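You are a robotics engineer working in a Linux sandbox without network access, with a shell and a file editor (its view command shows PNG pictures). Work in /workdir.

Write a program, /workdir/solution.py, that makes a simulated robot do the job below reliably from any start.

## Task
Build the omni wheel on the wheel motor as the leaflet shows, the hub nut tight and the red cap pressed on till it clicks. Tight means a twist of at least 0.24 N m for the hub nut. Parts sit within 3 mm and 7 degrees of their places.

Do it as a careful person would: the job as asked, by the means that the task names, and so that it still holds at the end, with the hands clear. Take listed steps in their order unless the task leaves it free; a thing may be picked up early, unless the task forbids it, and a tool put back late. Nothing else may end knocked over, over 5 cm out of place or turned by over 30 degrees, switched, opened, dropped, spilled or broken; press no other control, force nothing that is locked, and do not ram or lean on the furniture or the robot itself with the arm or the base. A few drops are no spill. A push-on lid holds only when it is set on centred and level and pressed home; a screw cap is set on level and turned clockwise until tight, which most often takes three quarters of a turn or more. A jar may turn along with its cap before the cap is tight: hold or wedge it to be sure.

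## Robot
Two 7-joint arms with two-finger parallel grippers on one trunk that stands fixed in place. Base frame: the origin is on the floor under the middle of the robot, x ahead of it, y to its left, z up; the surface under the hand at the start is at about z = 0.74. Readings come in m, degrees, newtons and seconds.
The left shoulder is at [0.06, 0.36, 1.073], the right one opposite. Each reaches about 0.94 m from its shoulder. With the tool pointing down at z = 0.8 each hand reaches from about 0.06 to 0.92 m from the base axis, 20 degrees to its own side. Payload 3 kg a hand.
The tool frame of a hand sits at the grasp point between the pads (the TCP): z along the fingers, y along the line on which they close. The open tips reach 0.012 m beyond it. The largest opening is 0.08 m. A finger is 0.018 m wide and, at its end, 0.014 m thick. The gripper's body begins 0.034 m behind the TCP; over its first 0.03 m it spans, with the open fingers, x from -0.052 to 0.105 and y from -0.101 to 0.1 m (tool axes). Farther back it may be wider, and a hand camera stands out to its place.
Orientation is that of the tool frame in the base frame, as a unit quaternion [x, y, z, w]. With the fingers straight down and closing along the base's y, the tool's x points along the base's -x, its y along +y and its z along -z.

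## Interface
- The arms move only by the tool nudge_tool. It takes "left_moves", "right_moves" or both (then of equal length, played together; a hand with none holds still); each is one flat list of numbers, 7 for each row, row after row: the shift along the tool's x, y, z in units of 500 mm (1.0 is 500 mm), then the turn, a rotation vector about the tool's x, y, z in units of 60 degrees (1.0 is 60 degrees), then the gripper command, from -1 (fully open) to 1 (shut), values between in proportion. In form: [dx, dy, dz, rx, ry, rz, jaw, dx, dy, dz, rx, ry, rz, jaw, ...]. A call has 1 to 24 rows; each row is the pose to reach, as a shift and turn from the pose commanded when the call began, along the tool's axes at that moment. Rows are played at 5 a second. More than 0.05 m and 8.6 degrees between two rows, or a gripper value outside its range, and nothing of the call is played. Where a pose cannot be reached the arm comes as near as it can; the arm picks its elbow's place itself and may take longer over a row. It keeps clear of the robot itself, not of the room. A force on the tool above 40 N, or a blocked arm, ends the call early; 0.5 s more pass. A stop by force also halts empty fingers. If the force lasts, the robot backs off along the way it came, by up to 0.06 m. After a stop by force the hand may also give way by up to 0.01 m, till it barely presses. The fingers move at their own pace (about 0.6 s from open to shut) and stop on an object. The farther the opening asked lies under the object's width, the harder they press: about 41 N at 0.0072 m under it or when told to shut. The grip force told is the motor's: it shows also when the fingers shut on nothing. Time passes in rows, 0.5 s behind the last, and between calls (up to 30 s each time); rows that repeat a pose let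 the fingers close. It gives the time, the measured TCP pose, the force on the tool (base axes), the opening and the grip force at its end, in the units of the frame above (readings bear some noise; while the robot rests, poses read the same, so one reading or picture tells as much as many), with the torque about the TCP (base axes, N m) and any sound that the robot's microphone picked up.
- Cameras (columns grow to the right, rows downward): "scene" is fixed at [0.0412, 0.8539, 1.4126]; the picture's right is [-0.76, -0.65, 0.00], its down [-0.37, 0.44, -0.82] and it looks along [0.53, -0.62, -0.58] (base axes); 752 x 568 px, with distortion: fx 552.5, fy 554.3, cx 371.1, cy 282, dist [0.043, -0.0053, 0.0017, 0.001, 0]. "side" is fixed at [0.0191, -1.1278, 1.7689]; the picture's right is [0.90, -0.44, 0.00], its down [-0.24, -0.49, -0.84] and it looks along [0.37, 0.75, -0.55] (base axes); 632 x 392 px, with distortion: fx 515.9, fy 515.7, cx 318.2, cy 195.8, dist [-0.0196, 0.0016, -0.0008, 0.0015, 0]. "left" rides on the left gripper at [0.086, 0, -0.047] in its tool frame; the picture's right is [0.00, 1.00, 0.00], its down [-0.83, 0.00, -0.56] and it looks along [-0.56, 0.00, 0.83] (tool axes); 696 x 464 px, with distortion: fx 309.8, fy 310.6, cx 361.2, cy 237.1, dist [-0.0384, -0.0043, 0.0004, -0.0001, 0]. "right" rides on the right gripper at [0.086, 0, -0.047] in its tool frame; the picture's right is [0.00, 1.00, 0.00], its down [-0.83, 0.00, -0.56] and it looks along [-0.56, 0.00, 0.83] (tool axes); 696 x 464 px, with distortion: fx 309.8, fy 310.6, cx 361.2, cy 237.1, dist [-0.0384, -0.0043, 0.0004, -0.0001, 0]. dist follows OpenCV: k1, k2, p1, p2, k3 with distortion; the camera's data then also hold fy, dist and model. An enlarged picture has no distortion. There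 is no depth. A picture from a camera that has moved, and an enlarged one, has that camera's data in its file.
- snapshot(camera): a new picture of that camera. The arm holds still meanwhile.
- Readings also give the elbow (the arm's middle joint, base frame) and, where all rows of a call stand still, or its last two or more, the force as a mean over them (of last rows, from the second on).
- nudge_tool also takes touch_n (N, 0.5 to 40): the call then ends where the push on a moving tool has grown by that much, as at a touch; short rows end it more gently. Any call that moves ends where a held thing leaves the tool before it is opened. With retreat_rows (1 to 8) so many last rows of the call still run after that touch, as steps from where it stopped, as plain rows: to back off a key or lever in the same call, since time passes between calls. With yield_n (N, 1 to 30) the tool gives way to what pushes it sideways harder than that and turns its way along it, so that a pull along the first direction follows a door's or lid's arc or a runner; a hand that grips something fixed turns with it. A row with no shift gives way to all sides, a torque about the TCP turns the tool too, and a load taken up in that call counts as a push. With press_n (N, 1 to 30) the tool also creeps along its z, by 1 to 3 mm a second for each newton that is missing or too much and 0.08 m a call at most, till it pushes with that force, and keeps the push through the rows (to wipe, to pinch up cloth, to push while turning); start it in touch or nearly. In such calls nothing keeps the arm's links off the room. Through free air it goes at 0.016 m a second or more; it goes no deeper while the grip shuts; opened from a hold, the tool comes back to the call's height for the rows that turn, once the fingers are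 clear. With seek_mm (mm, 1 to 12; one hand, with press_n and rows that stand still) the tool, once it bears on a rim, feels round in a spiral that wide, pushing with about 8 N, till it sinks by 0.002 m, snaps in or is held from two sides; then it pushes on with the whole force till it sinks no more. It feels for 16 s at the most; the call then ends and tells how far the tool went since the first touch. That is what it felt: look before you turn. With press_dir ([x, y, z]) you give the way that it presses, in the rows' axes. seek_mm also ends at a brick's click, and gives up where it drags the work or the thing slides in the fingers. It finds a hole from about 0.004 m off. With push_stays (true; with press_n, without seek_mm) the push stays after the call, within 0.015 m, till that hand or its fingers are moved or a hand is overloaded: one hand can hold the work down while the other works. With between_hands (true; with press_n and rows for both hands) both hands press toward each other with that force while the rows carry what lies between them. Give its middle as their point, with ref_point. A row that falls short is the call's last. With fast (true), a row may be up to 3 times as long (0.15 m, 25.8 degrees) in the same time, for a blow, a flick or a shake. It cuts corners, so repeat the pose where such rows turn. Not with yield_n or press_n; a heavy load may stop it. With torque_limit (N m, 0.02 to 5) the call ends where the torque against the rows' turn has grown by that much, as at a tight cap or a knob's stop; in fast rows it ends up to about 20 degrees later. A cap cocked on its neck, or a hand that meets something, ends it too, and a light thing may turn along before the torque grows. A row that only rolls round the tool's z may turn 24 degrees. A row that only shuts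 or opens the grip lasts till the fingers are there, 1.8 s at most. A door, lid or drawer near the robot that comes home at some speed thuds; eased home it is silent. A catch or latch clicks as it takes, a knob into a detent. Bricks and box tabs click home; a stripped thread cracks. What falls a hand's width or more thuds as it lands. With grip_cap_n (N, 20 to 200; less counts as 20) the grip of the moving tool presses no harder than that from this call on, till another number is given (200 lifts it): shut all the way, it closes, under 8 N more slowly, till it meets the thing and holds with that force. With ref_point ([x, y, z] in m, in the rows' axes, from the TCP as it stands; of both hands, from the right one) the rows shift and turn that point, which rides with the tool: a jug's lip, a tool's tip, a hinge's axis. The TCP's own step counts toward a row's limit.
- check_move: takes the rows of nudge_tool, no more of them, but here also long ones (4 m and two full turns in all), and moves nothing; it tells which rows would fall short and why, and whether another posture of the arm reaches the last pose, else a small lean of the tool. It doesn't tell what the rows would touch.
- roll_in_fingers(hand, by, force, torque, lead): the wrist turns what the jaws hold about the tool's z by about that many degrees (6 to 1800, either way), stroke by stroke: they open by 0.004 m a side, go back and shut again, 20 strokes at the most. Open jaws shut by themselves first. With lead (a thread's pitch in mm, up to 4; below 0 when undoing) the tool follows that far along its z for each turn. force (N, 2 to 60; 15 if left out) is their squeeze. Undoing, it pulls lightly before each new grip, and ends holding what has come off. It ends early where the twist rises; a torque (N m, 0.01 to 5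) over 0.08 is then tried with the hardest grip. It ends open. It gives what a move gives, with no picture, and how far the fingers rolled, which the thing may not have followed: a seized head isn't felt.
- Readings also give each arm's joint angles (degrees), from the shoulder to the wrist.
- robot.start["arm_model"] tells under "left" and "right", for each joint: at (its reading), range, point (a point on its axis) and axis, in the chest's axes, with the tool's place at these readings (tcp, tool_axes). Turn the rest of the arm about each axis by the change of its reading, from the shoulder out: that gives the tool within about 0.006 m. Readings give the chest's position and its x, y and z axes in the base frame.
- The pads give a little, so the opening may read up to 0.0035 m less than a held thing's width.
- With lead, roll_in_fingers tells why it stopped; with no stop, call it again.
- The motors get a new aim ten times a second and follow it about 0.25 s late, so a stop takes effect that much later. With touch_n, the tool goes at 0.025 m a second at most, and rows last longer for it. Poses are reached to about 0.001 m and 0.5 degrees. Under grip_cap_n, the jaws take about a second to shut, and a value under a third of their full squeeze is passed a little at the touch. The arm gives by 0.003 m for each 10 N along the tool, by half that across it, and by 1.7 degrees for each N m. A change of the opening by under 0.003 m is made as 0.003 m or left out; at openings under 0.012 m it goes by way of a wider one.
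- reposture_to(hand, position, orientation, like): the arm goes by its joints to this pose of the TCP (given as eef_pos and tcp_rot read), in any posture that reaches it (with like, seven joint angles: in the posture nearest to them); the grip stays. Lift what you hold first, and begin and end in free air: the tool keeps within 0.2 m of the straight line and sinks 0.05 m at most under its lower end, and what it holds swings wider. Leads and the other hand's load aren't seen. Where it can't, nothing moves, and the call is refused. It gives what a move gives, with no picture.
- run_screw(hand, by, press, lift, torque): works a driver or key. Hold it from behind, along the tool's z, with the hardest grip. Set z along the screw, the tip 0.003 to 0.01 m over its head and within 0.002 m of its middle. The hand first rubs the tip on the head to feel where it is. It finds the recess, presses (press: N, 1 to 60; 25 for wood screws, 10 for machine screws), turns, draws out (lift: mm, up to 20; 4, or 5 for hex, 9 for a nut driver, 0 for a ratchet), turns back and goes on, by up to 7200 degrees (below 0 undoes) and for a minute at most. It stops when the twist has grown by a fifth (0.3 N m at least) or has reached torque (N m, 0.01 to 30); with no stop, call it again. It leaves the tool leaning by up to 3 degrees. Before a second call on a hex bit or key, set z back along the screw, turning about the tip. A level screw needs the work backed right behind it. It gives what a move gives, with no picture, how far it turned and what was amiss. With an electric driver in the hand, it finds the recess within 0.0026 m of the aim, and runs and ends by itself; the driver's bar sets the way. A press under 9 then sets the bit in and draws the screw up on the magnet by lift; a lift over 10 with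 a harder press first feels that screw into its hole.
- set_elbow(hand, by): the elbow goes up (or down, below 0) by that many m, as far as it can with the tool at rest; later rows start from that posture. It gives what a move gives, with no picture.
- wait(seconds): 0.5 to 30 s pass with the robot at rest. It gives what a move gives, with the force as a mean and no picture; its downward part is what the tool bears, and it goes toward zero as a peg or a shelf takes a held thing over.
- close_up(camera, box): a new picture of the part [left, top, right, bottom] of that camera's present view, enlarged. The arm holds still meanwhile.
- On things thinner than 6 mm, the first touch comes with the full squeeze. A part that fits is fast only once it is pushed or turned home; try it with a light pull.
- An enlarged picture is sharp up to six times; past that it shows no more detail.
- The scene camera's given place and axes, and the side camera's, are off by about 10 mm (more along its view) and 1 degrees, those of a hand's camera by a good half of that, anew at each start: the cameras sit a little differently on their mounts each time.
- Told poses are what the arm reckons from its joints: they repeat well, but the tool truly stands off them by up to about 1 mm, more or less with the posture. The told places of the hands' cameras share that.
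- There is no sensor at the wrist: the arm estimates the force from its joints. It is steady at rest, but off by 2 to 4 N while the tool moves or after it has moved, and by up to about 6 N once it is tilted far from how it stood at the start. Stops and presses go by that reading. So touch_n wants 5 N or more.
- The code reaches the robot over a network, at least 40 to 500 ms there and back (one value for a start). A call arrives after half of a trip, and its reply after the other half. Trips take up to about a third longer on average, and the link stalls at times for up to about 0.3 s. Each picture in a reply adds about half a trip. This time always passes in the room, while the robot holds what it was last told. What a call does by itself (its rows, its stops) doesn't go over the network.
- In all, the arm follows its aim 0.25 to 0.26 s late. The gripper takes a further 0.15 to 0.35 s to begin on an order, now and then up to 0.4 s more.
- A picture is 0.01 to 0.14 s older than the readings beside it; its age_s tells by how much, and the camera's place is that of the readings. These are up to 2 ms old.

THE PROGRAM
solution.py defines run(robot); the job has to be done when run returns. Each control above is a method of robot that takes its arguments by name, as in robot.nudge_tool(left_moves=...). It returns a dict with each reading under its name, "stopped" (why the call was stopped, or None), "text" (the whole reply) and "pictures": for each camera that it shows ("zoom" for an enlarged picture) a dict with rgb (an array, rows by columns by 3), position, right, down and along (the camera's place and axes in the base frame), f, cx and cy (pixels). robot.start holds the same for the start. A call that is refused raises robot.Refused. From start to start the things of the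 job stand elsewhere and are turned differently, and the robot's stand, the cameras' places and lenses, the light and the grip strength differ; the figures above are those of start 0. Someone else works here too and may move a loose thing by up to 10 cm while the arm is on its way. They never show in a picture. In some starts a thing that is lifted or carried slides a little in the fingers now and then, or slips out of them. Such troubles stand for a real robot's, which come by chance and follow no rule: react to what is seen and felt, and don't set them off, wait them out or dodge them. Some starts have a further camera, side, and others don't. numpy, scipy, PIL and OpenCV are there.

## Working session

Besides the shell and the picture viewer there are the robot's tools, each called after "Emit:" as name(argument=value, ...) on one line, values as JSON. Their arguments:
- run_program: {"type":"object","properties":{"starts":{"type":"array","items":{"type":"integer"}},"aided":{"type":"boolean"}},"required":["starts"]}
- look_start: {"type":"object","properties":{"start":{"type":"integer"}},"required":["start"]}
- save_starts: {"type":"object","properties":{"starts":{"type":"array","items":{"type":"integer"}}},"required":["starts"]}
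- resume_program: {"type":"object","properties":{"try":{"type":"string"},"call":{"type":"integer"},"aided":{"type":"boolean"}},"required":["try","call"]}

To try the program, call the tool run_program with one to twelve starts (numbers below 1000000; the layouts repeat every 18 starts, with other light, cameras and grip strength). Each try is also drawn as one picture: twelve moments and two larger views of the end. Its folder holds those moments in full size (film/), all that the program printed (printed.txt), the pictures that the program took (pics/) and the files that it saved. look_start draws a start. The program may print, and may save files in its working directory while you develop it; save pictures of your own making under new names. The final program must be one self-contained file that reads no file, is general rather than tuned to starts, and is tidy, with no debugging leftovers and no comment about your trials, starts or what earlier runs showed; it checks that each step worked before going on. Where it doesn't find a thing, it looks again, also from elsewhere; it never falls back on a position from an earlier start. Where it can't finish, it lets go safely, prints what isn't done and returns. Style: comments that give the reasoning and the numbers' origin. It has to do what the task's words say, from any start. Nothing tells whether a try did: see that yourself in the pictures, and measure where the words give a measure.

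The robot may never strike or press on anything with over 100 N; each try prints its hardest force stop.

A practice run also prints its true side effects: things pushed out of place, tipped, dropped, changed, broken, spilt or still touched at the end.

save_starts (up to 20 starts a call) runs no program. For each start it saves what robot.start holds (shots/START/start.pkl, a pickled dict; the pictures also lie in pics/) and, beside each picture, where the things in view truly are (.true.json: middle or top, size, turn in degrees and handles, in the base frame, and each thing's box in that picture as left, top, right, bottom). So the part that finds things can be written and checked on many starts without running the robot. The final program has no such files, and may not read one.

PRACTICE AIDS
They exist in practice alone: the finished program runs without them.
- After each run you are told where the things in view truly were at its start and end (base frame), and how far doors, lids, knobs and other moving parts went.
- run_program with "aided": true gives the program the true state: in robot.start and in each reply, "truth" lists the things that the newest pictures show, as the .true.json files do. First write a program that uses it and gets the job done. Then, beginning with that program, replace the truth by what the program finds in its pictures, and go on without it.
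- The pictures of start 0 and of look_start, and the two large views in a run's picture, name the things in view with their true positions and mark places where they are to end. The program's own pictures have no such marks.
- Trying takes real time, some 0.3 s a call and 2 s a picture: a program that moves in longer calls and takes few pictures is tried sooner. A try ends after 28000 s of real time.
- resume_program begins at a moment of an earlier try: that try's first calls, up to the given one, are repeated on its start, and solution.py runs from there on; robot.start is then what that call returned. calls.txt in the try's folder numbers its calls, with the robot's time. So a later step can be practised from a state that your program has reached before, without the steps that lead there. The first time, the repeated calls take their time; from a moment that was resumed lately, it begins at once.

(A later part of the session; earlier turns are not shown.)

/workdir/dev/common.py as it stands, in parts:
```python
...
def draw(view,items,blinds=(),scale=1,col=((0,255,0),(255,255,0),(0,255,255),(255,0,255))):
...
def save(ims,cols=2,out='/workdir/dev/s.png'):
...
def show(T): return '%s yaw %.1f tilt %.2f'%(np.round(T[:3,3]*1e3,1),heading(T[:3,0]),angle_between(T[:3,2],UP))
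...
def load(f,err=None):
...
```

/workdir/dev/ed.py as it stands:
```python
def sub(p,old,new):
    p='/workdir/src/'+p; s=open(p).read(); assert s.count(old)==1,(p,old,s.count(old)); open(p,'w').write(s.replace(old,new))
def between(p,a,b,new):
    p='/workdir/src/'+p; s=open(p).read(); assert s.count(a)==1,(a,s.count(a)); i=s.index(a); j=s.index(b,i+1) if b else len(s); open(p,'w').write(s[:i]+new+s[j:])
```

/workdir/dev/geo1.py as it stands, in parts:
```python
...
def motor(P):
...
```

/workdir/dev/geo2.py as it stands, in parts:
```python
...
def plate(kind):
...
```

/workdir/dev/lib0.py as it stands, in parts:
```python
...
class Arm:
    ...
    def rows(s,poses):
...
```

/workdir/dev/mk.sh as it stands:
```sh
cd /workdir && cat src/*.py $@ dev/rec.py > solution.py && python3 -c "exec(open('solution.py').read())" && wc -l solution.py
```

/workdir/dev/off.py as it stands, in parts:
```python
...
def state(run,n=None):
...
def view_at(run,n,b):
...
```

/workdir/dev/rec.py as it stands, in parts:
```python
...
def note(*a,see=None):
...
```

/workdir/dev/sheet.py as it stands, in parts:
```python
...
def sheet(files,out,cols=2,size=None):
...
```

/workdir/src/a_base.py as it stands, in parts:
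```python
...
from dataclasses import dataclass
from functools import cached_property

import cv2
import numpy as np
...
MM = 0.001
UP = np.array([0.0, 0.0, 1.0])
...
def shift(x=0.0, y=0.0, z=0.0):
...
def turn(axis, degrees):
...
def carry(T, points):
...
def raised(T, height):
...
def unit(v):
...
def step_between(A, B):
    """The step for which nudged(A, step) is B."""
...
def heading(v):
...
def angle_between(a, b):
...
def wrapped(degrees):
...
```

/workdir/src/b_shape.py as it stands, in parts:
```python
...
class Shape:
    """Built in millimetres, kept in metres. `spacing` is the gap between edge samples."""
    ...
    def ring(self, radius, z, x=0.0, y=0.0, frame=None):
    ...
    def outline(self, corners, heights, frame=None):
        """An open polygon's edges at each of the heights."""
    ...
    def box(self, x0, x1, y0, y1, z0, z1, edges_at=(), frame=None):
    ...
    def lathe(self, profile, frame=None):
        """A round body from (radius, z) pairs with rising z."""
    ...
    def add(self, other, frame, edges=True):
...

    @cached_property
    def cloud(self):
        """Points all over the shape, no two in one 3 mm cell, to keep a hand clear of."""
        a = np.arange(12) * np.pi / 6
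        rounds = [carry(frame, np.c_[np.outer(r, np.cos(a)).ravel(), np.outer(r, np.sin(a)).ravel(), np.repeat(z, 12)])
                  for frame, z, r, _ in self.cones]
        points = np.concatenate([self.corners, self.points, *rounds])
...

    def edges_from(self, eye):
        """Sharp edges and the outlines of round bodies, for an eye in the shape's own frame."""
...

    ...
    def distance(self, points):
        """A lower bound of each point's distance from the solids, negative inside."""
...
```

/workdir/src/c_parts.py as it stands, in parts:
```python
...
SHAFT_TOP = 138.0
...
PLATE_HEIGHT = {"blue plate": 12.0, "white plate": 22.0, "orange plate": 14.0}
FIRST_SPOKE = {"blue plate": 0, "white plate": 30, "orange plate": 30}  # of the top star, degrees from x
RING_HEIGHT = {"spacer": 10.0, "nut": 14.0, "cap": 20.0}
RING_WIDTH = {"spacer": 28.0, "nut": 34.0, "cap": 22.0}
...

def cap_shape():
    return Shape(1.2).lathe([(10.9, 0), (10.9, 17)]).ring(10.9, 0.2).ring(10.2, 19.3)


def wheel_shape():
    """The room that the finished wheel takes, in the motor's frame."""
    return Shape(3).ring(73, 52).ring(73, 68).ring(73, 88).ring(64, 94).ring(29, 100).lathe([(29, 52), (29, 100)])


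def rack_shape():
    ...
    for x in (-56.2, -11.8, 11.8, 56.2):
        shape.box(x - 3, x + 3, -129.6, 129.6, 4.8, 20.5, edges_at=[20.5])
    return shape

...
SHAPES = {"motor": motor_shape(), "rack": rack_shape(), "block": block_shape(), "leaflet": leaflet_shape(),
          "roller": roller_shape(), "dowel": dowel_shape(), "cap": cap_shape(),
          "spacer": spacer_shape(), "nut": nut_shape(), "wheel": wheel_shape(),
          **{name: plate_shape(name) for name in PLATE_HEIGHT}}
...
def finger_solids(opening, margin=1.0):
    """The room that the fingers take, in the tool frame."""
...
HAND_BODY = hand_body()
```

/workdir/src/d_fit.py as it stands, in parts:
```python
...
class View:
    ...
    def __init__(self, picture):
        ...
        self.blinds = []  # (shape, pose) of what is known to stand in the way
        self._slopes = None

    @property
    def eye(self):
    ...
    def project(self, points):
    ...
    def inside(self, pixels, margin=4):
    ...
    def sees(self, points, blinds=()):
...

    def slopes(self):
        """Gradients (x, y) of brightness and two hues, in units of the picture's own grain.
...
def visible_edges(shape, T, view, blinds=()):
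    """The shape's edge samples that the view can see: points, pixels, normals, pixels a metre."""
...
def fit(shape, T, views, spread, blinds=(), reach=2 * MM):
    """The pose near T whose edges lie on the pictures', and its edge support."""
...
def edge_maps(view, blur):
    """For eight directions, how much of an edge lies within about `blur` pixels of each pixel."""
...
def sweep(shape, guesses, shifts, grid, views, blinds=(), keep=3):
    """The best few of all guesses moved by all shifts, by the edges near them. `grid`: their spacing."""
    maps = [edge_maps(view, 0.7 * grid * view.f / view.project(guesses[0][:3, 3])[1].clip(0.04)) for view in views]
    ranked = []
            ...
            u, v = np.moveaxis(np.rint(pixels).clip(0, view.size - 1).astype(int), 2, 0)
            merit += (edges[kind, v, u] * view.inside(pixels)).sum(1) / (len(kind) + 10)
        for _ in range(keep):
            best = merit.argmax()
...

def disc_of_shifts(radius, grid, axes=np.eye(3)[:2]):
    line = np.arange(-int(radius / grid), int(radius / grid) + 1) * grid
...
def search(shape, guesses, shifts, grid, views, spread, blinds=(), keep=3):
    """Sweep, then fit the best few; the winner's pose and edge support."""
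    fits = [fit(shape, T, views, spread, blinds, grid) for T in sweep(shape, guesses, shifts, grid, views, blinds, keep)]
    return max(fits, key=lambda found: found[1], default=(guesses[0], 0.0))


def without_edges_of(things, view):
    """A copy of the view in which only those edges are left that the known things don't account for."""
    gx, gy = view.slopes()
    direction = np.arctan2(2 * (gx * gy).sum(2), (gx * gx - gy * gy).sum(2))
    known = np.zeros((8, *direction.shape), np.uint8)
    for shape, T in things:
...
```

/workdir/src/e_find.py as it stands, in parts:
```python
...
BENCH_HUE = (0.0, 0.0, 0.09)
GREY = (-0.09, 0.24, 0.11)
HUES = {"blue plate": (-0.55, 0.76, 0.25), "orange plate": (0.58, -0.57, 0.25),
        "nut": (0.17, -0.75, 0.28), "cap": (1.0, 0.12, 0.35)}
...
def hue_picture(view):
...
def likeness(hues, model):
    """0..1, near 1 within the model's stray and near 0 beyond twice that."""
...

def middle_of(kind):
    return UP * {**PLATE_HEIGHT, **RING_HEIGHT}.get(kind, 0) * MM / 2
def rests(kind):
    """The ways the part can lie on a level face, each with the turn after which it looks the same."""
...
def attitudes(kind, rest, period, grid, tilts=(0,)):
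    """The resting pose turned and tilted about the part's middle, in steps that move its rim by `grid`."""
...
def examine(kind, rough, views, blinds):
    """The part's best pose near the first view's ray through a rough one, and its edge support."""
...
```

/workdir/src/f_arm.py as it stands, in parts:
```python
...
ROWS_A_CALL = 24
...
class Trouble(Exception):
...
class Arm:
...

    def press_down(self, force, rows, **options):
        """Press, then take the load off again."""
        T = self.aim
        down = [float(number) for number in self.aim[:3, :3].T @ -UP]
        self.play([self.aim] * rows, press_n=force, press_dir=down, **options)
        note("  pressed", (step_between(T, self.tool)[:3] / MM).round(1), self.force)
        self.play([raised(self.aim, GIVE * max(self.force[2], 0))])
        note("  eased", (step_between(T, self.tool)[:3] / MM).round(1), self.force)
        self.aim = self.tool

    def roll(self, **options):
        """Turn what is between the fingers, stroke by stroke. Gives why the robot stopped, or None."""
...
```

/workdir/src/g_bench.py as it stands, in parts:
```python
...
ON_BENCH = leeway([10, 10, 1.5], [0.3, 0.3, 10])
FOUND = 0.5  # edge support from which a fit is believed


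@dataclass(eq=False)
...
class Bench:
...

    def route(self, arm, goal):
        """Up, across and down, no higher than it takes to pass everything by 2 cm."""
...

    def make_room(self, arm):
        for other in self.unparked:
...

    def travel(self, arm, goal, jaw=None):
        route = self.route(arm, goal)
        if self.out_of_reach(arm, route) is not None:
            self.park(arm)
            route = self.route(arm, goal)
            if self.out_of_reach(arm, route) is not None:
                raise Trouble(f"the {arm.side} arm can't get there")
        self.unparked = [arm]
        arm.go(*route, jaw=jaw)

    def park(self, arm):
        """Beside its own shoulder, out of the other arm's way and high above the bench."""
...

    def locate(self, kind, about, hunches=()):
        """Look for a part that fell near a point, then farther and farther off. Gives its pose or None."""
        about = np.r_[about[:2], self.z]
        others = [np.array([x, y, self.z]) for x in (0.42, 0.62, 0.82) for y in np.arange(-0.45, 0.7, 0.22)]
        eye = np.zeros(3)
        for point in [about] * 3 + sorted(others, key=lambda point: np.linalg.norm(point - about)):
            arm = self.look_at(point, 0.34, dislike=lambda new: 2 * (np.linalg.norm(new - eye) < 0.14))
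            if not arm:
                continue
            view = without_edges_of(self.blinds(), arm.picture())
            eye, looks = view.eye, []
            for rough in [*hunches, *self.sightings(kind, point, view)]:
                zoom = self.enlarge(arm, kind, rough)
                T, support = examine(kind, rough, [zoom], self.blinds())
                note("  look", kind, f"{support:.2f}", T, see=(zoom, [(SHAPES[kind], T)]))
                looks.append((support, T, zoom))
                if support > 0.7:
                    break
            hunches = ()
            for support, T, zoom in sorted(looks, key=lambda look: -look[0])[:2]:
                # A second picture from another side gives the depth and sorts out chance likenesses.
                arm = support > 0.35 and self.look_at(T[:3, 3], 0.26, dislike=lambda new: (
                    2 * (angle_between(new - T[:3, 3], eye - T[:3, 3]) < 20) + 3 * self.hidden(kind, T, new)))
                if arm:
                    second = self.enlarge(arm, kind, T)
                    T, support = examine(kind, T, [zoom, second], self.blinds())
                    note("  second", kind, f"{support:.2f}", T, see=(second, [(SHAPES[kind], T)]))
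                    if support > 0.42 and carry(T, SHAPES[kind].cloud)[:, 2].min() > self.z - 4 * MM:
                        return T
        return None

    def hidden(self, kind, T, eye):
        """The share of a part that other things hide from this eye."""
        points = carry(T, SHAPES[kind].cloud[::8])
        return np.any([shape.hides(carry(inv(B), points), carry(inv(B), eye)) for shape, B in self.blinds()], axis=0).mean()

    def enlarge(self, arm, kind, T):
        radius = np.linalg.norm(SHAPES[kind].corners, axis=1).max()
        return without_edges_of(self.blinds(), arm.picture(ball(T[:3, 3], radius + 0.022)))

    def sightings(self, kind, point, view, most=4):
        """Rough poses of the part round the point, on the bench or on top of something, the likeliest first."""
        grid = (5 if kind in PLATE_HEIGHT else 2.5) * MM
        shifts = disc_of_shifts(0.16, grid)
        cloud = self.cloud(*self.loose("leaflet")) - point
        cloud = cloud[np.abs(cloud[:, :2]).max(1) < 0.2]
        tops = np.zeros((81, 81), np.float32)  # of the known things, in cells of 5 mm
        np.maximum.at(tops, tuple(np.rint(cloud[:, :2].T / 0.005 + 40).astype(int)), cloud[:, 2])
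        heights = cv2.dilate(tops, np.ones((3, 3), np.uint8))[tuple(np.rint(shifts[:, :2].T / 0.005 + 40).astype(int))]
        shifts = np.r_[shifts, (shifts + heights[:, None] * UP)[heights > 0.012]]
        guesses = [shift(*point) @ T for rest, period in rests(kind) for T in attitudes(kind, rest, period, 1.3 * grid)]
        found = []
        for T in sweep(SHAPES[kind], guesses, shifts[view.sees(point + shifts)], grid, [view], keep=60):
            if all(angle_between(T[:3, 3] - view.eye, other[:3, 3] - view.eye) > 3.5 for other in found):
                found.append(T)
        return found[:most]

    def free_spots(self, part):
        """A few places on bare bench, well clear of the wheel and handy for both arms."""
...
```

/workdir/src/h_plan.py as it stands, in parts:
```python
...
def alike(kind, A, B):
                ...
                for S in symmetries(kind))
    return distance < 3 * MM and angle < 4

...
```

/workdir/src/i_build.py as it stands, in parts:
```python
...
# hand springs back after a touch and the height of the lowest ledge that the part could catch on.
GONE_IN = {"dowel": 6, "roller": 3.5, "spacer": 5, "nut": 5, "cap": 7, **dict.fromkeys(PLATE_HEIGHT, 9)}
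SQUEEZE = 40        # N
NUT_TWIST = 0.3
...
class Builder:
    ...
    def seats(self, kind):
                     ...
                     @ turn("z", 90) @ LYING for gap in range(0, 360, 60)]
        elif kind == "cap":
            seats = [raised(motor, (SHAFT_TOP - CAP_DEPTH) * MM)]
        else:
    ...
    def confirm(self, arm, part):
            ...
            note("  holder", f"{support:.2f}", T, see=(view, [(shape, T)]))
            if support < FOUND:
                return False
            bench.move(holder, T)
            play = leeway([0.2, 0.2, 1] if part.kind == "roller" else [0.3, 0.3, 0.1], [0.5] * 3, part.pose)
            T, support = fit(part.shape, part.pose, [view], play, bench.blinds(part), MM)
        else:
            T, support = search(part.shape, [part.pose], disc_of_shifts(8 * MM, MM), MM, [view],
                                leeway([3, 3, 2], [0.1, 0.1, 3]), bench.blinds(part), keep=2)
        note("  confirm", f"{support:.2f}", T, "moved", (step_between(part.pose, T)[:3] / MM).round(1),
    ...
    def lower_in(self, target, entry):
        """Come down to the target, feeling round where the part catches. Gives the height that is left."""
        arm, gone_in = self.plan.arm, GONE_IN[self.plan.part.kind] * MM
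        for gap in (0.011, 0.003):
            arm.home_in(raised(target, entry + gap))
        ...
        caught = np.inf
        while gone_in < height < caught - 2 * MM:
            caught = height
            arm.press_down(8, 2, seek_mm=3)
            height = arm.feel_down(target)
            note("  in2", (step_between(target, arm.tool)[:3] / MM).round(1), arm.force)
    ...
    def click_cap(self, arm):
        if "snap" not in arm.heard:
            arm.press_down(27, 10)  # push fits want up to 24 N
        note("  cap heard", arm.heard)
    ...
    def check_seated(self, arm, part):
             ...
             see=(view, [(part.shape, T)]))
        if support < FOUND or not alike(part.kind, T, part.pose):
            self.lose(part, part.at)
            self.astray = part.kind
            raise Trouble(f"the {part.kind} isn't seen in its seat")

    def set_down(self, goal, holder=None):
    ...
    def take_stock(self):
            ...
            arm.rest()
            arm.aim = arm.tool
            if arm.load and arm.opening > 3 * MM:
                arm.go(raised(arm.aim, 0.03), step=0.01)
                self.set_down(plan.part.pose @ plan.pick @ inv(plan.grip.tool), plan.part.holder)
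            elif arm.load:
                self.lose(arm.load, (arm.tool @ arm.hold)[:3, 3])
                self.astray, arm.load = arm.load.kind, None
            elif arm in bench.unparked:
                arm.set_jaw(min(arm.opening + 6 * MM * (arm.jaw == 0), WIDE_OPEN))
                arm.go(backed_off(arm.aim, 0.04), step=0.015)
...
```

```bash
cd /workdir; python3 - <<'E'
exec(open('dev/ed.py').read())
between('c_parts.py','def cap_shape():','def wheel_shape','''def cap_shape():
    shoulder = np.radians(np.arange(0, 81, 8))
    return Shape(1.2).lathe([(11, 0), *zip(7 + 4 * np.cos(shoulder), 15 + 4 * np.sin(shoulder))]).ring(11, 0.2)


''')
sub('c_parts.py','"cap": 20.0}','"cap": 19.0}')
sub('c_parts.py','4.8, 20.5, edges_at=[20.5])','4.8, 20.5, edges_at=(4.8, 20.5))')

# tone in the sweep
sub('d_fit.py','''        self._slopes = None

    @property''','''        self.tone = None  # if set, 0..1 for each pixel: how well its colour suits what is sought
        self._slopes = None

    @property''')
sub('d_fit.py','''    def slopes(self):''','''    def tone_at(self, shape, T, shifts=np.zeros((1, 3))):
        """The mean tone over the shape's core, for each shift."""
        core = (shape.cloud[::len(shape.cloud) // 20] + shape.cloud.mean(0)) / 2
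        u, v = np.rint(self.project(carry(T, core) + shifts[:, None])[0]).clip(0, self.size - 1).astype(int).T
        return self.tone[v, u].mean(0)

    def slopes(self):''')
sub('d_fit.py','''            merit += (edges[kind, v, u] * view.inside(pixels)).sum(1) / (len(kind) + 10)
''','''            share = (edges[kind, v, u] * view.inside(pixels)).sum(1) / (len(kind) + 10)
            merit += share if view.tone is None else share * view.tone_at(shape, T, shifts) ** 2
''')
sub('e_find.py','''def middle_of(kind):''','''def tone_picture(kind, view, hues):
    """Black rubber has no hue to go by, but it is at most half as bright as the bench top."""
    if kind != "roller":
        return likeness(hues, np.multiply(HUES.get(kind, GREY), (1, 1, 1.3)))
    grey = cv2.GaussianBlur(view.rgb.mean(2, dtype=np.float32), (0, 0), 1)
    return np.clip((0.7 - grey / np.average(grey, weights=likeness(hues, BENCH_HUE) + 1e-6)) / 0.25, 0, 1)


def middle_of(kind):''')

between('g_bench.py','    def locate(self','    def hidden(self','''    def locate(self, kind, about, hunches=()):
        """Look for a part that fell near a point, then farther and farther off. Gives its pose or None."""
        about, shape, eyes = np.r_[about[:2], self.z], SHAPES[kind], []
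        others = [np.array([x, y, self.z]) for x in (0.42, 0.62, 0.82) for y in np.arange(-0.45, 0.7, 0.22)]
        for point in [about] * 3 + sorted(others, key=lambda point: np.linalg.norm(point - about)):
            arm = self.look_at(point, 0.36, dislike=lambda new: 2 * any(np.linalg.norm(new - eye) < 0.14 for eye in eyes))
            if not arm:
                continue
            view, hues = self.overview(arm)
            view, looks = without_edges_of(self.blinds(), view), []
            view.tone = tone_picture(kind, view, hues)
            eyes.append(view.eye)
            for rough in [*hunches, *self.sightings(kind, point, view)]:
                zoom = self.enlarge(arm, kind, rough)
                T, support = examine(kind, rough, [zoom], self.blinds())
                note("  look", kind, f"{support:.2f}", view.tone_at(shape, T).round(2), T, see=(zoom, [(shape, T)]))
                looks.append((support * min(view.tone_at(shape, T)[0] / 0.7, 1), T, zoom))
                if looks[-1][0] > 0.7:
                    break
            hunches = ()
            for support, T, zoom in sorted(looks, key=lambda look: -look[0])[:2]:
                # A second picture from another side gives the depth and sorts out chance likenesses.
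                arm = support > 0.3 and self.look_at(T[:3, 3], 0.26, dislike=lambda new: (
                    2 * (angle_between(new - T[:3, 3], view.eye - T[:3, 3]) < 20) + 3 * self.hidden(kind, T, new)))
                if arm:
                    second = self.enlarge(arm, kind, T)
                    T, support = examine(kind, T, [zoom, second], self.blinds())
                    note("  second", kind, f"{support:.2f}", T, self.can_rest(shape, T), see=(second, [(shape, T)]))
                    if support > 0.38 and self.can_rest(shape, T):
                        return T
        return None

    def can_rest(self, shape, T):
        """A real part neither floats nor sticks in another thing."""
        points = carry(T, shape.cloud)
        gaps = [other.distance(carry(inv(B), points)).min() for other, B in self.blinds()]
        return -4 * MM < min(points[:, 2].min() - self.z, *gaps) < 5 * MM

''')
sub('g_bench.py','''        shifts = disc_of_shifts(0.16, grid)
        cloud = self.cloud(*self.loose("leaflet")) - point
        cloud = cloud[np.abs(cloud[:, :2]).max(1) < 0.2]''','''        shifts = disc_of_shifts(0.2, grid)
        cloud = self.cloud(*self.loose("leaflet")) - point
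        cloud = cloud[np.abs(cloud[:, :2]).max(1) < 0.2]''')
sub('g_bench.py','''        found = []
        for T in sweep(SHAPES[kind], guesses, shifts[view.sees(point + shifts)], grid, [view], keep=60):
''','''        shifts = shifts[view.sees(point + shifts, [(sheet.shape, sheet.pose) for sheet in self.loose("leaflet")])]
        shifts, found = shifts[view.tone_at(SHAPES[kind], guesses[0], shifts) > 0.2], []
        for T in sweep(SHAPES[kind], guesses, shifts, grid, [view], keep=60) if len(shifts) else []:
''')

# plates
between('f_arm.py','    def press_down(self','    def roll(self','''    def press_down(self, force, rows, **options):
        """Press while the rows play, then take the load off again."""
        down = [float(number) for number in self.aim[:3, :3].T @ -UP]
        self.play(rows, press_n=force, press_dir=down, **options)
        note("  pressed", (step_between(rows[-1], self.tool)[:3] / MM).round(1), self.force)
        self.play([raised(self.aim, GIVE * max(self.force[2], 0))])
        self.aim = self.tool

''')
sub('i_build.py','arm.press_down(27, 10)','arm.press_down(27, [arm.aim] * 10)')
sub('i_build.py','''            arm.press_down(8, 2, seek_mm=3)
''','''            arm.aim = arm.tool
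            if kind in PLATE_HEIGHT and height < 9 * MM:
                # The star's heads have caught on the rollers' ends, where they have only a degree of play.
                hub = shift(*self.bench.motor.at)
                rocking = 2 * np.sin(np.linspace(0, 4 * np.pi, ROWS_A_CALL))
                arm.press_down(5, [hub @ turn("z", angle) @ inv(hub) @ arm.aim for angle in rocking])
            else:
                arm.press_down(8, [arm.aim] * 2, seek_mm=3)
''')
sub('i_build.py','''        arm, gone_in = self.plan.arm, GONE_IN[self.plan.part.kind] * MM
''','''        arm, kind = self.plan.arm, self.plan.part.kind
''')
sub('i_build.py','while gone_in < height','while GONE_IN[kind] * MM < height')
sub('i_build.py','dict.fromkeys(PLATE_HEIGHT, 9)}','"blue plate": 5, "white plate": 2.5, "orange plate": 2.5}')
sub('i_build.py','"cap": 7, **"blue','"cap": 7,\n           "blue')
sub('i_build.py','''        elif kind == "cap":
            seats''','''        elif kind in PLATE_HEIGHT and plate:
            seats = [raised(plate.pose, PLATE_HEIGHT[plate.kind] * MM)]
        elif kind == "cap":
            seats''')
sub('i_build.py','''        if support < FOUND or not alike(part.kind, T, part.pose):
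            self.lose(part, part.at)
            self.astray = part.kind
            raise Trouble(f"the {part.kind} isn't seen in its seat")
''','''        if support < FOUND:
            self.lose(part, part.at)
            self.astray = part.kind
            raise Trouble(f"the {part.kind} isn't seen in its seat")
        if not alike(part.kind, T, part.pose):
            part.pose, part.holder = T, None
            raise Trouble(f"the {part.kind} hasn't gone home")
''')
sub('h_plan.py','''    return distance < 3 * MM and angle < 4''','''    return distance < 2.5 * MM and angle < (1.8 if kind in PLATE_HEIGHT else 4)''')
E
cat > /tmp/t.py <<'E'
exec(open('/workdir/dev/off.py').read())
b=state('017_start1',376); bench=b.bench
for a in bench.arms: a.load=None
ims=[]
for n in (381,388,412):
    v=view_at('017_start1',n,b); hues=hue_picture(v)-bench.hues[bench.arms[1]]
    v=without_edges_of(bench.blinds(),v); v.tone=tone_picture('roller',v,hues)
    t=time.time(); S=bench.sightings('roller',np.array([.621,-.028,.74]),v); print(n,time.time()-t,[show(T) for T in S])
    ims+=[draw(v,[(SHAPES['roller'],T) for T in S]),np.uint8(np.dstack([v.tone]*3)*255)]
save(ims[:4],2)
E
python3 /tmp/t.py
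```

```text
381 3.1654322147369385 ['[641.  -85.5 751. ] yaw 71.2 tilt 90.00', '[561.  -65.5 751. ] yaw 40.7 tilt 90.00', '[ 616.  -110.5  751. ] yaw 173.0 tilt 90.00', '[566.  17. 751.] yaw 91.6 tilt 90.00']
388 4.419427871704102 ['[731.  -50.5 751. ] yaw 81.4 tilt 90.00', '[698.5 -88.  751. ] yaw 10.2 tilt 90.00', '[746. -83. 751.] yaw 0.0 tilt 90.00']
412 3.4815785884857178 ['[613.5 -45.5 751. ] yaw 71.2 tilt 90.00', '[536.  42. 751.] yaw 162.8 tilt 90.00', '[636.  -20.5 751. ] yaw 71.2 tilt 90.00', '[593.5 -75.5 751. ] yaw 173.0 tilt 90.00']
```

View /workdir/dev/s.png

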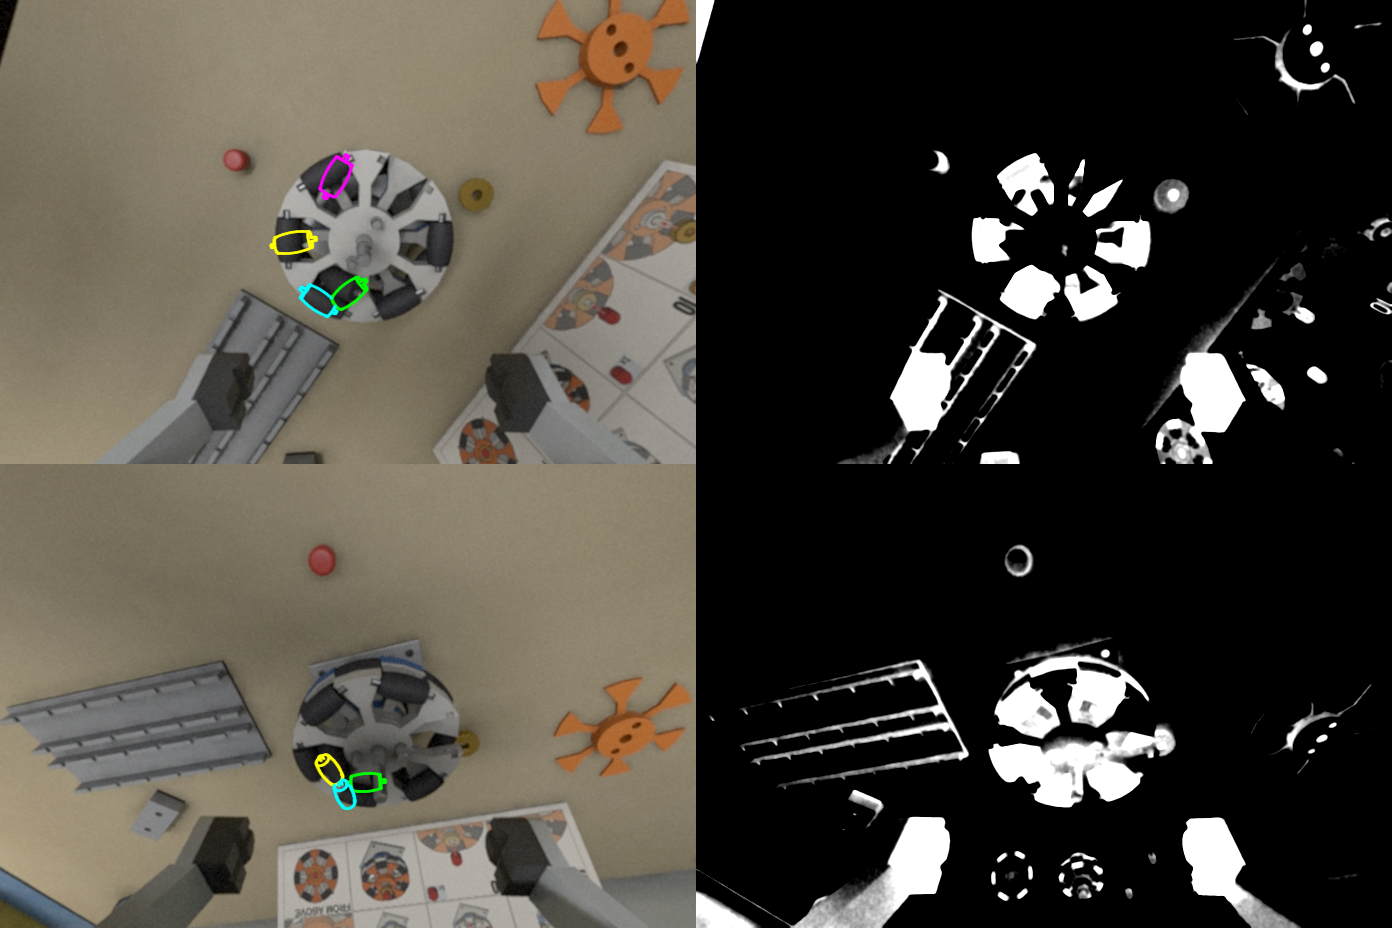

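```bash
cd /workdir; python3 - <<'E'
exec(open('dev/ed.py').read())
between('g_bench.py','    def can_rest(self','    def hidden(self','''    def gaps(self, points):
        """How far each point is from the bench top and the known things."""
        return np.min([points[:, 2] - self.z, *(shape.distance(carry(inv(T), points)) for shape, T in self.blinds())], axis=0)

    def can_rest(self, shape, T):
        """A real part neither floats nor sticks in another thing."""
        return -4 * MM < self.gaps(carry(T, shape.cloud)).min() < 5 * MM

''')
between('g_bench.py','    def sightings(self','    def free_spots','''    def sightings(self, kind, point, view, most=4):
        """Rough poses of the part round the point, on the bench or on top of something, the likeliest first."""
        shape, middle = SHAPES[kind], middle_of(kind)
        grid = (5 if kind in PLATE_HEIGHT else 2.5) * MM
        guesses = [shift(*-carry(T, middle)) @ T for rest, period in rests(kind) for T in attitudes(kind, rest, period, 1.3 * grid)]
        heights = [carry(rest, middle)[2] for rest, _ in rests(kind)]
        layers = min(heights) + np.arange(0, SHAFT_TOP * MM, 8 * MM)
        middles = (point + disc_of_shifts(0.2, grid)[:, None] + layers[:, None] * UP).reshape(-1, 3)
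        middles = middles[view.tone_at(shape, guesses[0], middles) > 0.2]
        middles = middles[view.sees(middles, self.blinds() if kind not in PLATE_HEIGHT else ())]
        gaps = self.gaps(middles)
        middles, found = middles[(gaps < max(heights) + 8 * MM) & ((gaps > min(heights) - 5 * MM) | (kind in PLATE_HEIGHT))], []
        for T in sweep(shape, guesses, middles, grid, [view], keep=60) if len(middles) else []:
            if all(angle_between(T[:3, 3] - view.eye, other[:3, 3] - view.eye) > 3 for other in found):
                found.append(T)
        return found[:most]

''')
sub('d_fit.py','view.project(guesses[0][:3, 3])[1].clip(0.04)) for view in views]','view.project(middle)[1].clip(0.04)) for view in views]')
sub('d_fit.py','''    maps = [edge_maps(view, 0.7''','''    middle = guesses[0][:3, 3] + shifts.mean(0)
    maps = [edge_maps(view, 0.7''')
E
sed -i 's/ims+=\[draw(v,\[(SHAPES\[.roller.\],T) for T in S\]),.*/ims+=[draw(v,[(SHAPES["roller"],T) for T in S],scale=2)[230:730,470:970]]/; s/save(ims\[:4\],2)/save(ims,3)/' /tmp/t.py; python3 /tmp/t.py
```

```text
381 7.622571229934692 ['[633.5 -73.  759. ] yaw 162.8 tilt 90.00']
388 5.257171630859375 []
412 11.253412008285522 ['[621.  -50.5 759. ] yaw 81.4 tilt 90.00', '[613.5 -45.5 815. ] yaw 0.0 tilt 90.00']
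```

View /workdir/dev/s.png

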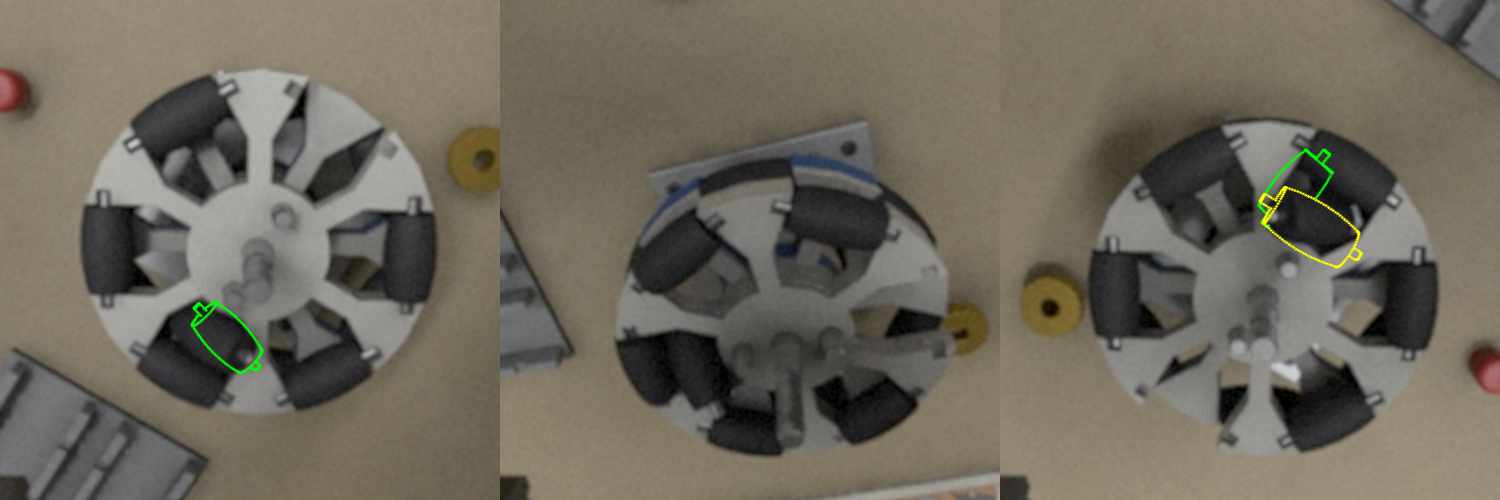

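```bash
cd /workdir; python3 - <<'E'
exec(open('dev/ed.py').read())
between('g_bench.py','    def sightings(self','    def free_spots','''    def sightings(self, kind, point, view, most=4):
        """Rough poses of the part round the point, on the bench or on top of something, the likeliest first."""
        shape, middle, small = SHAPES[kind], middle_of(kind), kind not in PLATE_HEIGHT
        grid = (2.5 if small else 5) * MM
        guesses = [shift(*-carry(T, middle)) @ T for rest, period in rests(kind)
                   for T in attitudes(kind, rest, period, 1.3 * grid, (0, -35, 35))]
        heights = [carry(rest, middle)[2] for rest, _ in rests(kind)]
        layers = min(heights) + np.arange(0, SHAFT_TOP * MM, 8 * MM)
        middles = (point + disc_of_shifts(0.2, grid)[:, None] + layers[:, None] * UP).reshape(-1, 3)
        middles = middles[view.tone_at(middles) > 0.3 * small - 0.01]
        gaps = self.gaps(middles)
        middles = middles[(gaps < max(heights) + 8 * MM) & ((gaps > min(heights) - 5 * MM) | (not small))]
        if small:
            round_about = ball(np.zeros(3), min(heights) / 2)
            middles = middles[np.mean([view.sees(middles + step, self.blinds()) for step in round_about], axis=0) > 0.6]
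        for _ in range(most):
            for T in sweep(shape, guesses, middles, grid, [view], keep=1) if len(middles) else []:
                middles = middles[np.linalg.norm(np.cross(middles - view.eye, unit(T[:3, 3] - view.eye)), axis=1) > 0.018]
                yield T

''')
between('d_fit.py','    def tone_at(self','    def slopes(self','''    def tone_at(self, points):
        u, v = np.moveaxis(np.rint(self.project(points)[0]).clip(0, self.size - 1).astype(int), -1, 0)
        return self.tone[v, u]

''')
sub('d_fit.py','''            merit += share if view.tone is None else share * view.tone_at(shape, T, shifts) ** 2
''','''            if view.tone is not None:
                share *= view.tone_at(carry(T, shape.core) + shifts[:, None]).mean(1) ** 2
            merit += share
''')
sub('b_shape.py','''    def edges_from(self''','''    @cached_property
    def core(self):
        """Some twenty points well within the outline."""
        return (self.cloud[::len(self.cloud) // 20] + self.cloud.mean(0)) / 2

    def edges_from(self''')
sub('g_bench.py','''                note("  look", kind, f"{support:.2f}", view.tone_at(shape, T).round(2), T, see=(zoom, [(shape, T)]))
                looks.append((support * min(view.tone_at(shape, T)[0] / 0.7, 1), T, zoom))
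''','''                tone = view.tone_at(carry(T, shape.core)).mean()
                note("  look", kind, f"{support:.2f} {tone:.2f}", T, see=(zoom, [(shape, T)]))
                looks.append((support * min(tone / 0.7, 1), T, zoom))
''')
sub('g_bench.py','[*hunches, *self.sightings(kind, point, view)]','chain(hunches, self.sightings(kind, point, view))')
sub('a_base.py','from functools import cached_property\n','from functools import cached_property\nfrom itertools import chain\n')
between('g_bench.py','    def route(self','    def make_room','''    def detour(self, arm, A, B):
        """Corners that take a part round the wheel, not across it, where a fall would spoil the work."""
        line = (arm.between(A, B, np.linspace(0, 1, 60))[:, :3, 3] - self.motor.at) * [1, 1, 0]
        radii = np.linalg.norm(line, axis=1)
        if radii.min() > ROUND_WHEEL or min(radii[0], radii[-1]) < 0.045:  # clear anyway, or bound for the hub
            return []
        first, last = (heading(point) for point in line[radii <= ROUND_WHEEL][[0, -1]])
        short = wrapped(last - first)
        for arc in (short, short - 360 * np.sign(short)):
            angles = first + np.linspace(0, arc, int(abs(arc) / 50) + 2)
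            corners = [carry(turn("z", angle), [ROUND_WHEEL, 0, 0]) for angle in angles]
            covered = np.cumsum(np.linalg.norm(np.diff([line[0], *corners], axis=0), axis=1) + MM)
            poses = arm.between(A, B, covered / covered[-1])
            poses[:, :2, 3] = (self.motor.at + corners)[:, :2]
            if arm.postures(poses)[1].max() < 1.2:
                return list(poses)
        return []

    def route(self, arm, goal, direct=False):
        """Up, across and down, no higher than it takes to pass everything by 2 cm."""
        cloud = self.cloud()
        hand = Shape().add(HAND_BODY, np.eye(4), False).add(finger_solids(arm.opening), np.eye(4), False)
        if arm.load:
            low, high = arm.load.shape.corners.min(0) / MM, arm.load.shape.corners.max(0) / MM
            hand.box(*np.c_[low, high].ravel(), frame=arm.hold)
        start = arm.aim
        corners = [start, *(self.detour(arm, start, goal) if arm.load and not direct else []), goal]
        for z in min(start[2, 3], goal[2, 3]) + np.arange(0, 0.35, 0.01):
            level = [raised(T, max(z - T[2, 3], 0)) for T in corners]
            rows = level[:1] + [T for A, B in zip(level, level[1:]) for T in arm.rows_between(A, B, 0.02)]
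            if all(self.clearance(hand, T, cloud) > 0.02 for T in rows[::-1]):
                break
        return level[int(z - start[2, 3] < MM):-1] + level[-1:] * int(z - goal[2, 3] > MM) + [goal]

''')
between('g_bench.py','    def travel(self','    def park(self','''    def travel(self, arm, goal, jaw=None):
        for attempt in range(3):
            if attempt == 2:  # from there the arm sets out in a plain posture
                self.park(arm)
            route = self.route(arm, goal, direct=attempt > 0)
            if self.out_of_reach(arm, route) is None:
                self.unparked = [arm]
                return arm.go(*route, jaw=jaw)
        raise Trouble(f"the {arm.side} arm can't get there")

''')
sub('g_bench.py','''is believed
''','''is believed
ROUND_WHEEL = 0.115  # the wheel's radius, half a roller's length, and room to cut corners
''')
E
sed -i 's/S=bench.sightings(\(.*\),v); print/S=list(bench.sightings(\1,v)); print/' /tmp/t.py; python3 /tmp/t.py
cat > dev/drop.py <<'E'

# ---- practice only: let parts fall on purpose, to try the recovery
import random as _rnd
DROP_P={'roller':.22,'dowel':.35,'blue plate':.3,'white plate':.3,'orange plate':.3,'spacer':.4,'nut':.4,'cap':.4}
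_set_in=Builder.set_in; _play=Arm.play; _R=_rnd.Random(); _ARMED=[False]
def set_in(self):
    if not hasattr(self,'seeded'): self.seeded=True; _R.seed(float(self.bench.motor.at.sum()))
    _ARMED[0]=_R.random()<DROP_P[self.plan.part.kind]
    return _set_in(self)
def play(self,poses,jaws=None,**o):
    if _ARMED[0] and self.load and not o and len(poses)>4:
        _ARMED[0]=False; k=_R.randrange(len(poses)); rows=(poses+poses[-1:]*3)[:k+3]; j=[self.jaw]*k+[self.opening+0.01]*3
        cut=max(len(rows)-20,0)
        if cut: _play(self,rows[:cut],j[:cut])
        _play(self,rows[cut:],j[cut:]); note('DROP',self.load.kind,k,len(poses),rows[k]@self.hold)
        _play(self,[self.aim]*2,[0,0])
        return 'the held thing left the tool'
    return _play(self,poses,jaws,**o)
Builder.set_in=set_in; Arm.play=play
E
```

```text
381 28.987245559692383 ['[638.5 -78.  751. ] yaw 152.7 tilt 55.00', '[566.  17. 839.] yaw 71.2 tilt 55.00', '[608.5 -55.5 831. ] yaw 173.0 tilt 55.00', '[576.  -8. 767.] yaw 61.1 tilt 55.00']
388 8.169609069824219 []
412 39.62325954437256 ['[616.  -50.5 823. ] yaw 20.4 tilt 55.00', '[648.5 -38.  759. ] yaw 173.0 tilt 55.00', '[621. -53. 759.] yaw 81.4 tilt 90.00', '[571.  12. 839.] yaw 50.9 tilt 55.00']
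```

```bash
cd /workdir; cat > /tmp/t2.py <<'E'
exec(open('/workdir/dev/off.py').read())
b=state('017_start1',376); bench=b.bench
for a in bench.arms: a.load=None
_sw=sweep
def sweep(shape,g,m,*a,**k):
    t=time.time(); r=_sw(shape,g,m,*a,**k); print(len(g),len(m),time.time()-t, np.histogram(m[:,2],bins=np.arange(.74,.9,.02))[0]); return r
for n in (388,381):
    v=view_at('017_start1',n,b); hues=hue_picture(v)-bench.hues[bench.arms[1]]
    v=without_edges_of(bench.blinds(),v); v.tone=tone_picture('roller',v,hues); print(v.eye, (np.abs(v.slopes()[0]).sum(2)>0).mean(), np.isnan(v.slopes()[0]).any())
    t=time.time(); S=list(bench.sightings('roller',np.array([.621,-.028,.74]),v,1)); print(n,time.time()-t)
    if n==388: im=[draw(v,bench.blinds(),scale=1), np.uint8(np.dstack([edge_maps(v,1.5).max(0)]*3)*255)]
save(im)
E
python3 /tmp/t2.py
```

```text
[0.4396 0.0237 1.0227] 0.8966941636940151 False
54 7463 1.2464487552642822 [ 667 1418  468  518 2465 1409  457   61]
388 6.9111669063568115
[0.5838 0.0434 1.07  ] 0.9148459175584621 False
54 4969 6.261538505554199 [ 602 1143  424  315 1346  864  179   96]
381 8.218572854995728
```

View /workdir/dev/s.png

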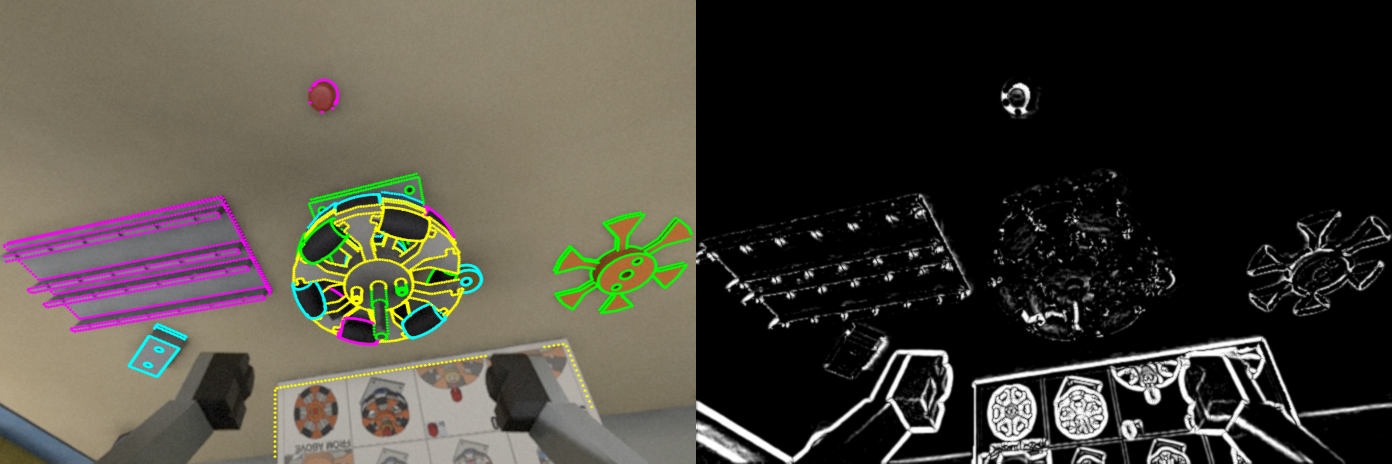

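```bash
cd /workdir; python3 - <<'E'
exec(open('dev/ed.py').read())
between('d_fit.py','def sweep(shape','def disc_of_shifts','''def sweep(shape, guesses, shifts, grid, views, blinds=()):
    """For every guess and every shift, a merit by the edges near it. `grid`: their spacing."""
    merits = np.zeros((len(guesses), len(shifts)))
    for view in views:
        edges = edge_maps(view, 0.7 * grid * view.f / view.project(guesses[0][:3, 3])[1].clip(0.04))
        for merit, T in zip(merits, guesses):
            points, _, normals, _ = visible_edges(shape, T, view, blinds)
            thin = slice(None, None, max(len(points) // 250 + 1, int(grid / MM / shape.spacing)))
            kind = np.rint(np.arctan2(normals[thin, 1], normals[thin, 0]) * 8 / np.pi).astype(int) % 8
            pixels = view.project(points[thin] + shifts[:, None])[0]
            u, v = np.moveaxis(np.rint(pixels).clip(0, view.size - 1).astype(int), 2, 0)
            share = (edges[kind, v, u] * view.inside(pixels)).sum(1) / (len(kind) + 10)
            if view.tone is not None:
                share *= view.tone_at(carry(T, shape.core) + shifts[:, None]).mean(1) ** 2
            merit += share
    return merits


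''')
between('d_fit.py','    """Sweep, then fit the best few','def without_edges_of','''    """Sweep, then fit the best few; the winner's pose and edge support."""
    merits, fits = sweep(shape, guesses, shifts, grid, views, blinds), []
    while len(fits) < keep and merits.max() > 0:
        guess, best = np.unravel_index(merits.argmax(), merits.shape)
        fits.append(fit(shape, shift(*shifts[best]) @ guesses[guess], views, spread, blinds, grid))
        merits[guess, np.linalg.norm(shifts - shifts[best], axis=1) < 2.5 * grid] = 0
    return max(fits, key=lambda found: found[1], default=(guesses[0], 0.0))


''')
sub('g_bench.py','guesses = [shift(*-carry(T, middle)) @ T for','guesses = [shift(*point - carry(T, middle)) @ T for')
between('g_bench.py','        for _ in range(most):\n','    def free_spots','''        merits = sweep(shape, guesses, middles - point, grid, [view])
        for _ in range(most):
            if merits.any():
                guess, best = np.unravel_index(merits.argmax(), merits.shape)
                yield shift(*middles[best] - point) @ guesses[guess]
                merits[:, np.linalg.norm(np.cross(middles - view.eye, unit(middles[best] - view.eye)), axis=1) < 0.018] = 0

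''')
E
grep -n "sweep(" src/*.py; python3 /tmp/t.py; sh dev/mk.sh dev/drop.py
```

```text
src/d_fit.py:170:def sweep(shape, guesses, shifts, grid, views, blinds=()):
src/d_fit.py:196:    merits, fits = sweep(shape, guesses, shifts, grid, views, blinds), []
src/g_bench.py:275:        merits = sweep(shape, guesses, middles - point, grid, [view])
381 6.125146865844727 ['[618.5 -50.5 831. ] yaw 173.0 tilt 55.00', '[563.5  19.5 847. ] yaw 91.6 tilt 55.00', '[696.  72. 759.] yaw -129.1 tilt 125.00', '[578.5  -8.  783. ] yaw 81.4 tilt 55.00']
388 9.409706592559814 ['[631.  -30.5 839. ] yaw 81.4 tilt 90.00', '[621. -53. 823.] yaw 20.4 tilt 55.00', '[681.   74.5 767. ] yaw -159.6 tilt 125.00', '[613.5  14.5 863. ] yaw 71.2 tilt 90.00']
412 9.20349931716919 ['[618.5 -48.  831. ] yaw -7.0 tilt 125.00', '[596. -53. 759.] yaw -27.3 tilt 125.00', '[621. -78. 839.] yaw -7.0 tilt 125.00', '[621. -58. 759.] yaw 71.2 tilt 55.00']
1999 solution.py
```

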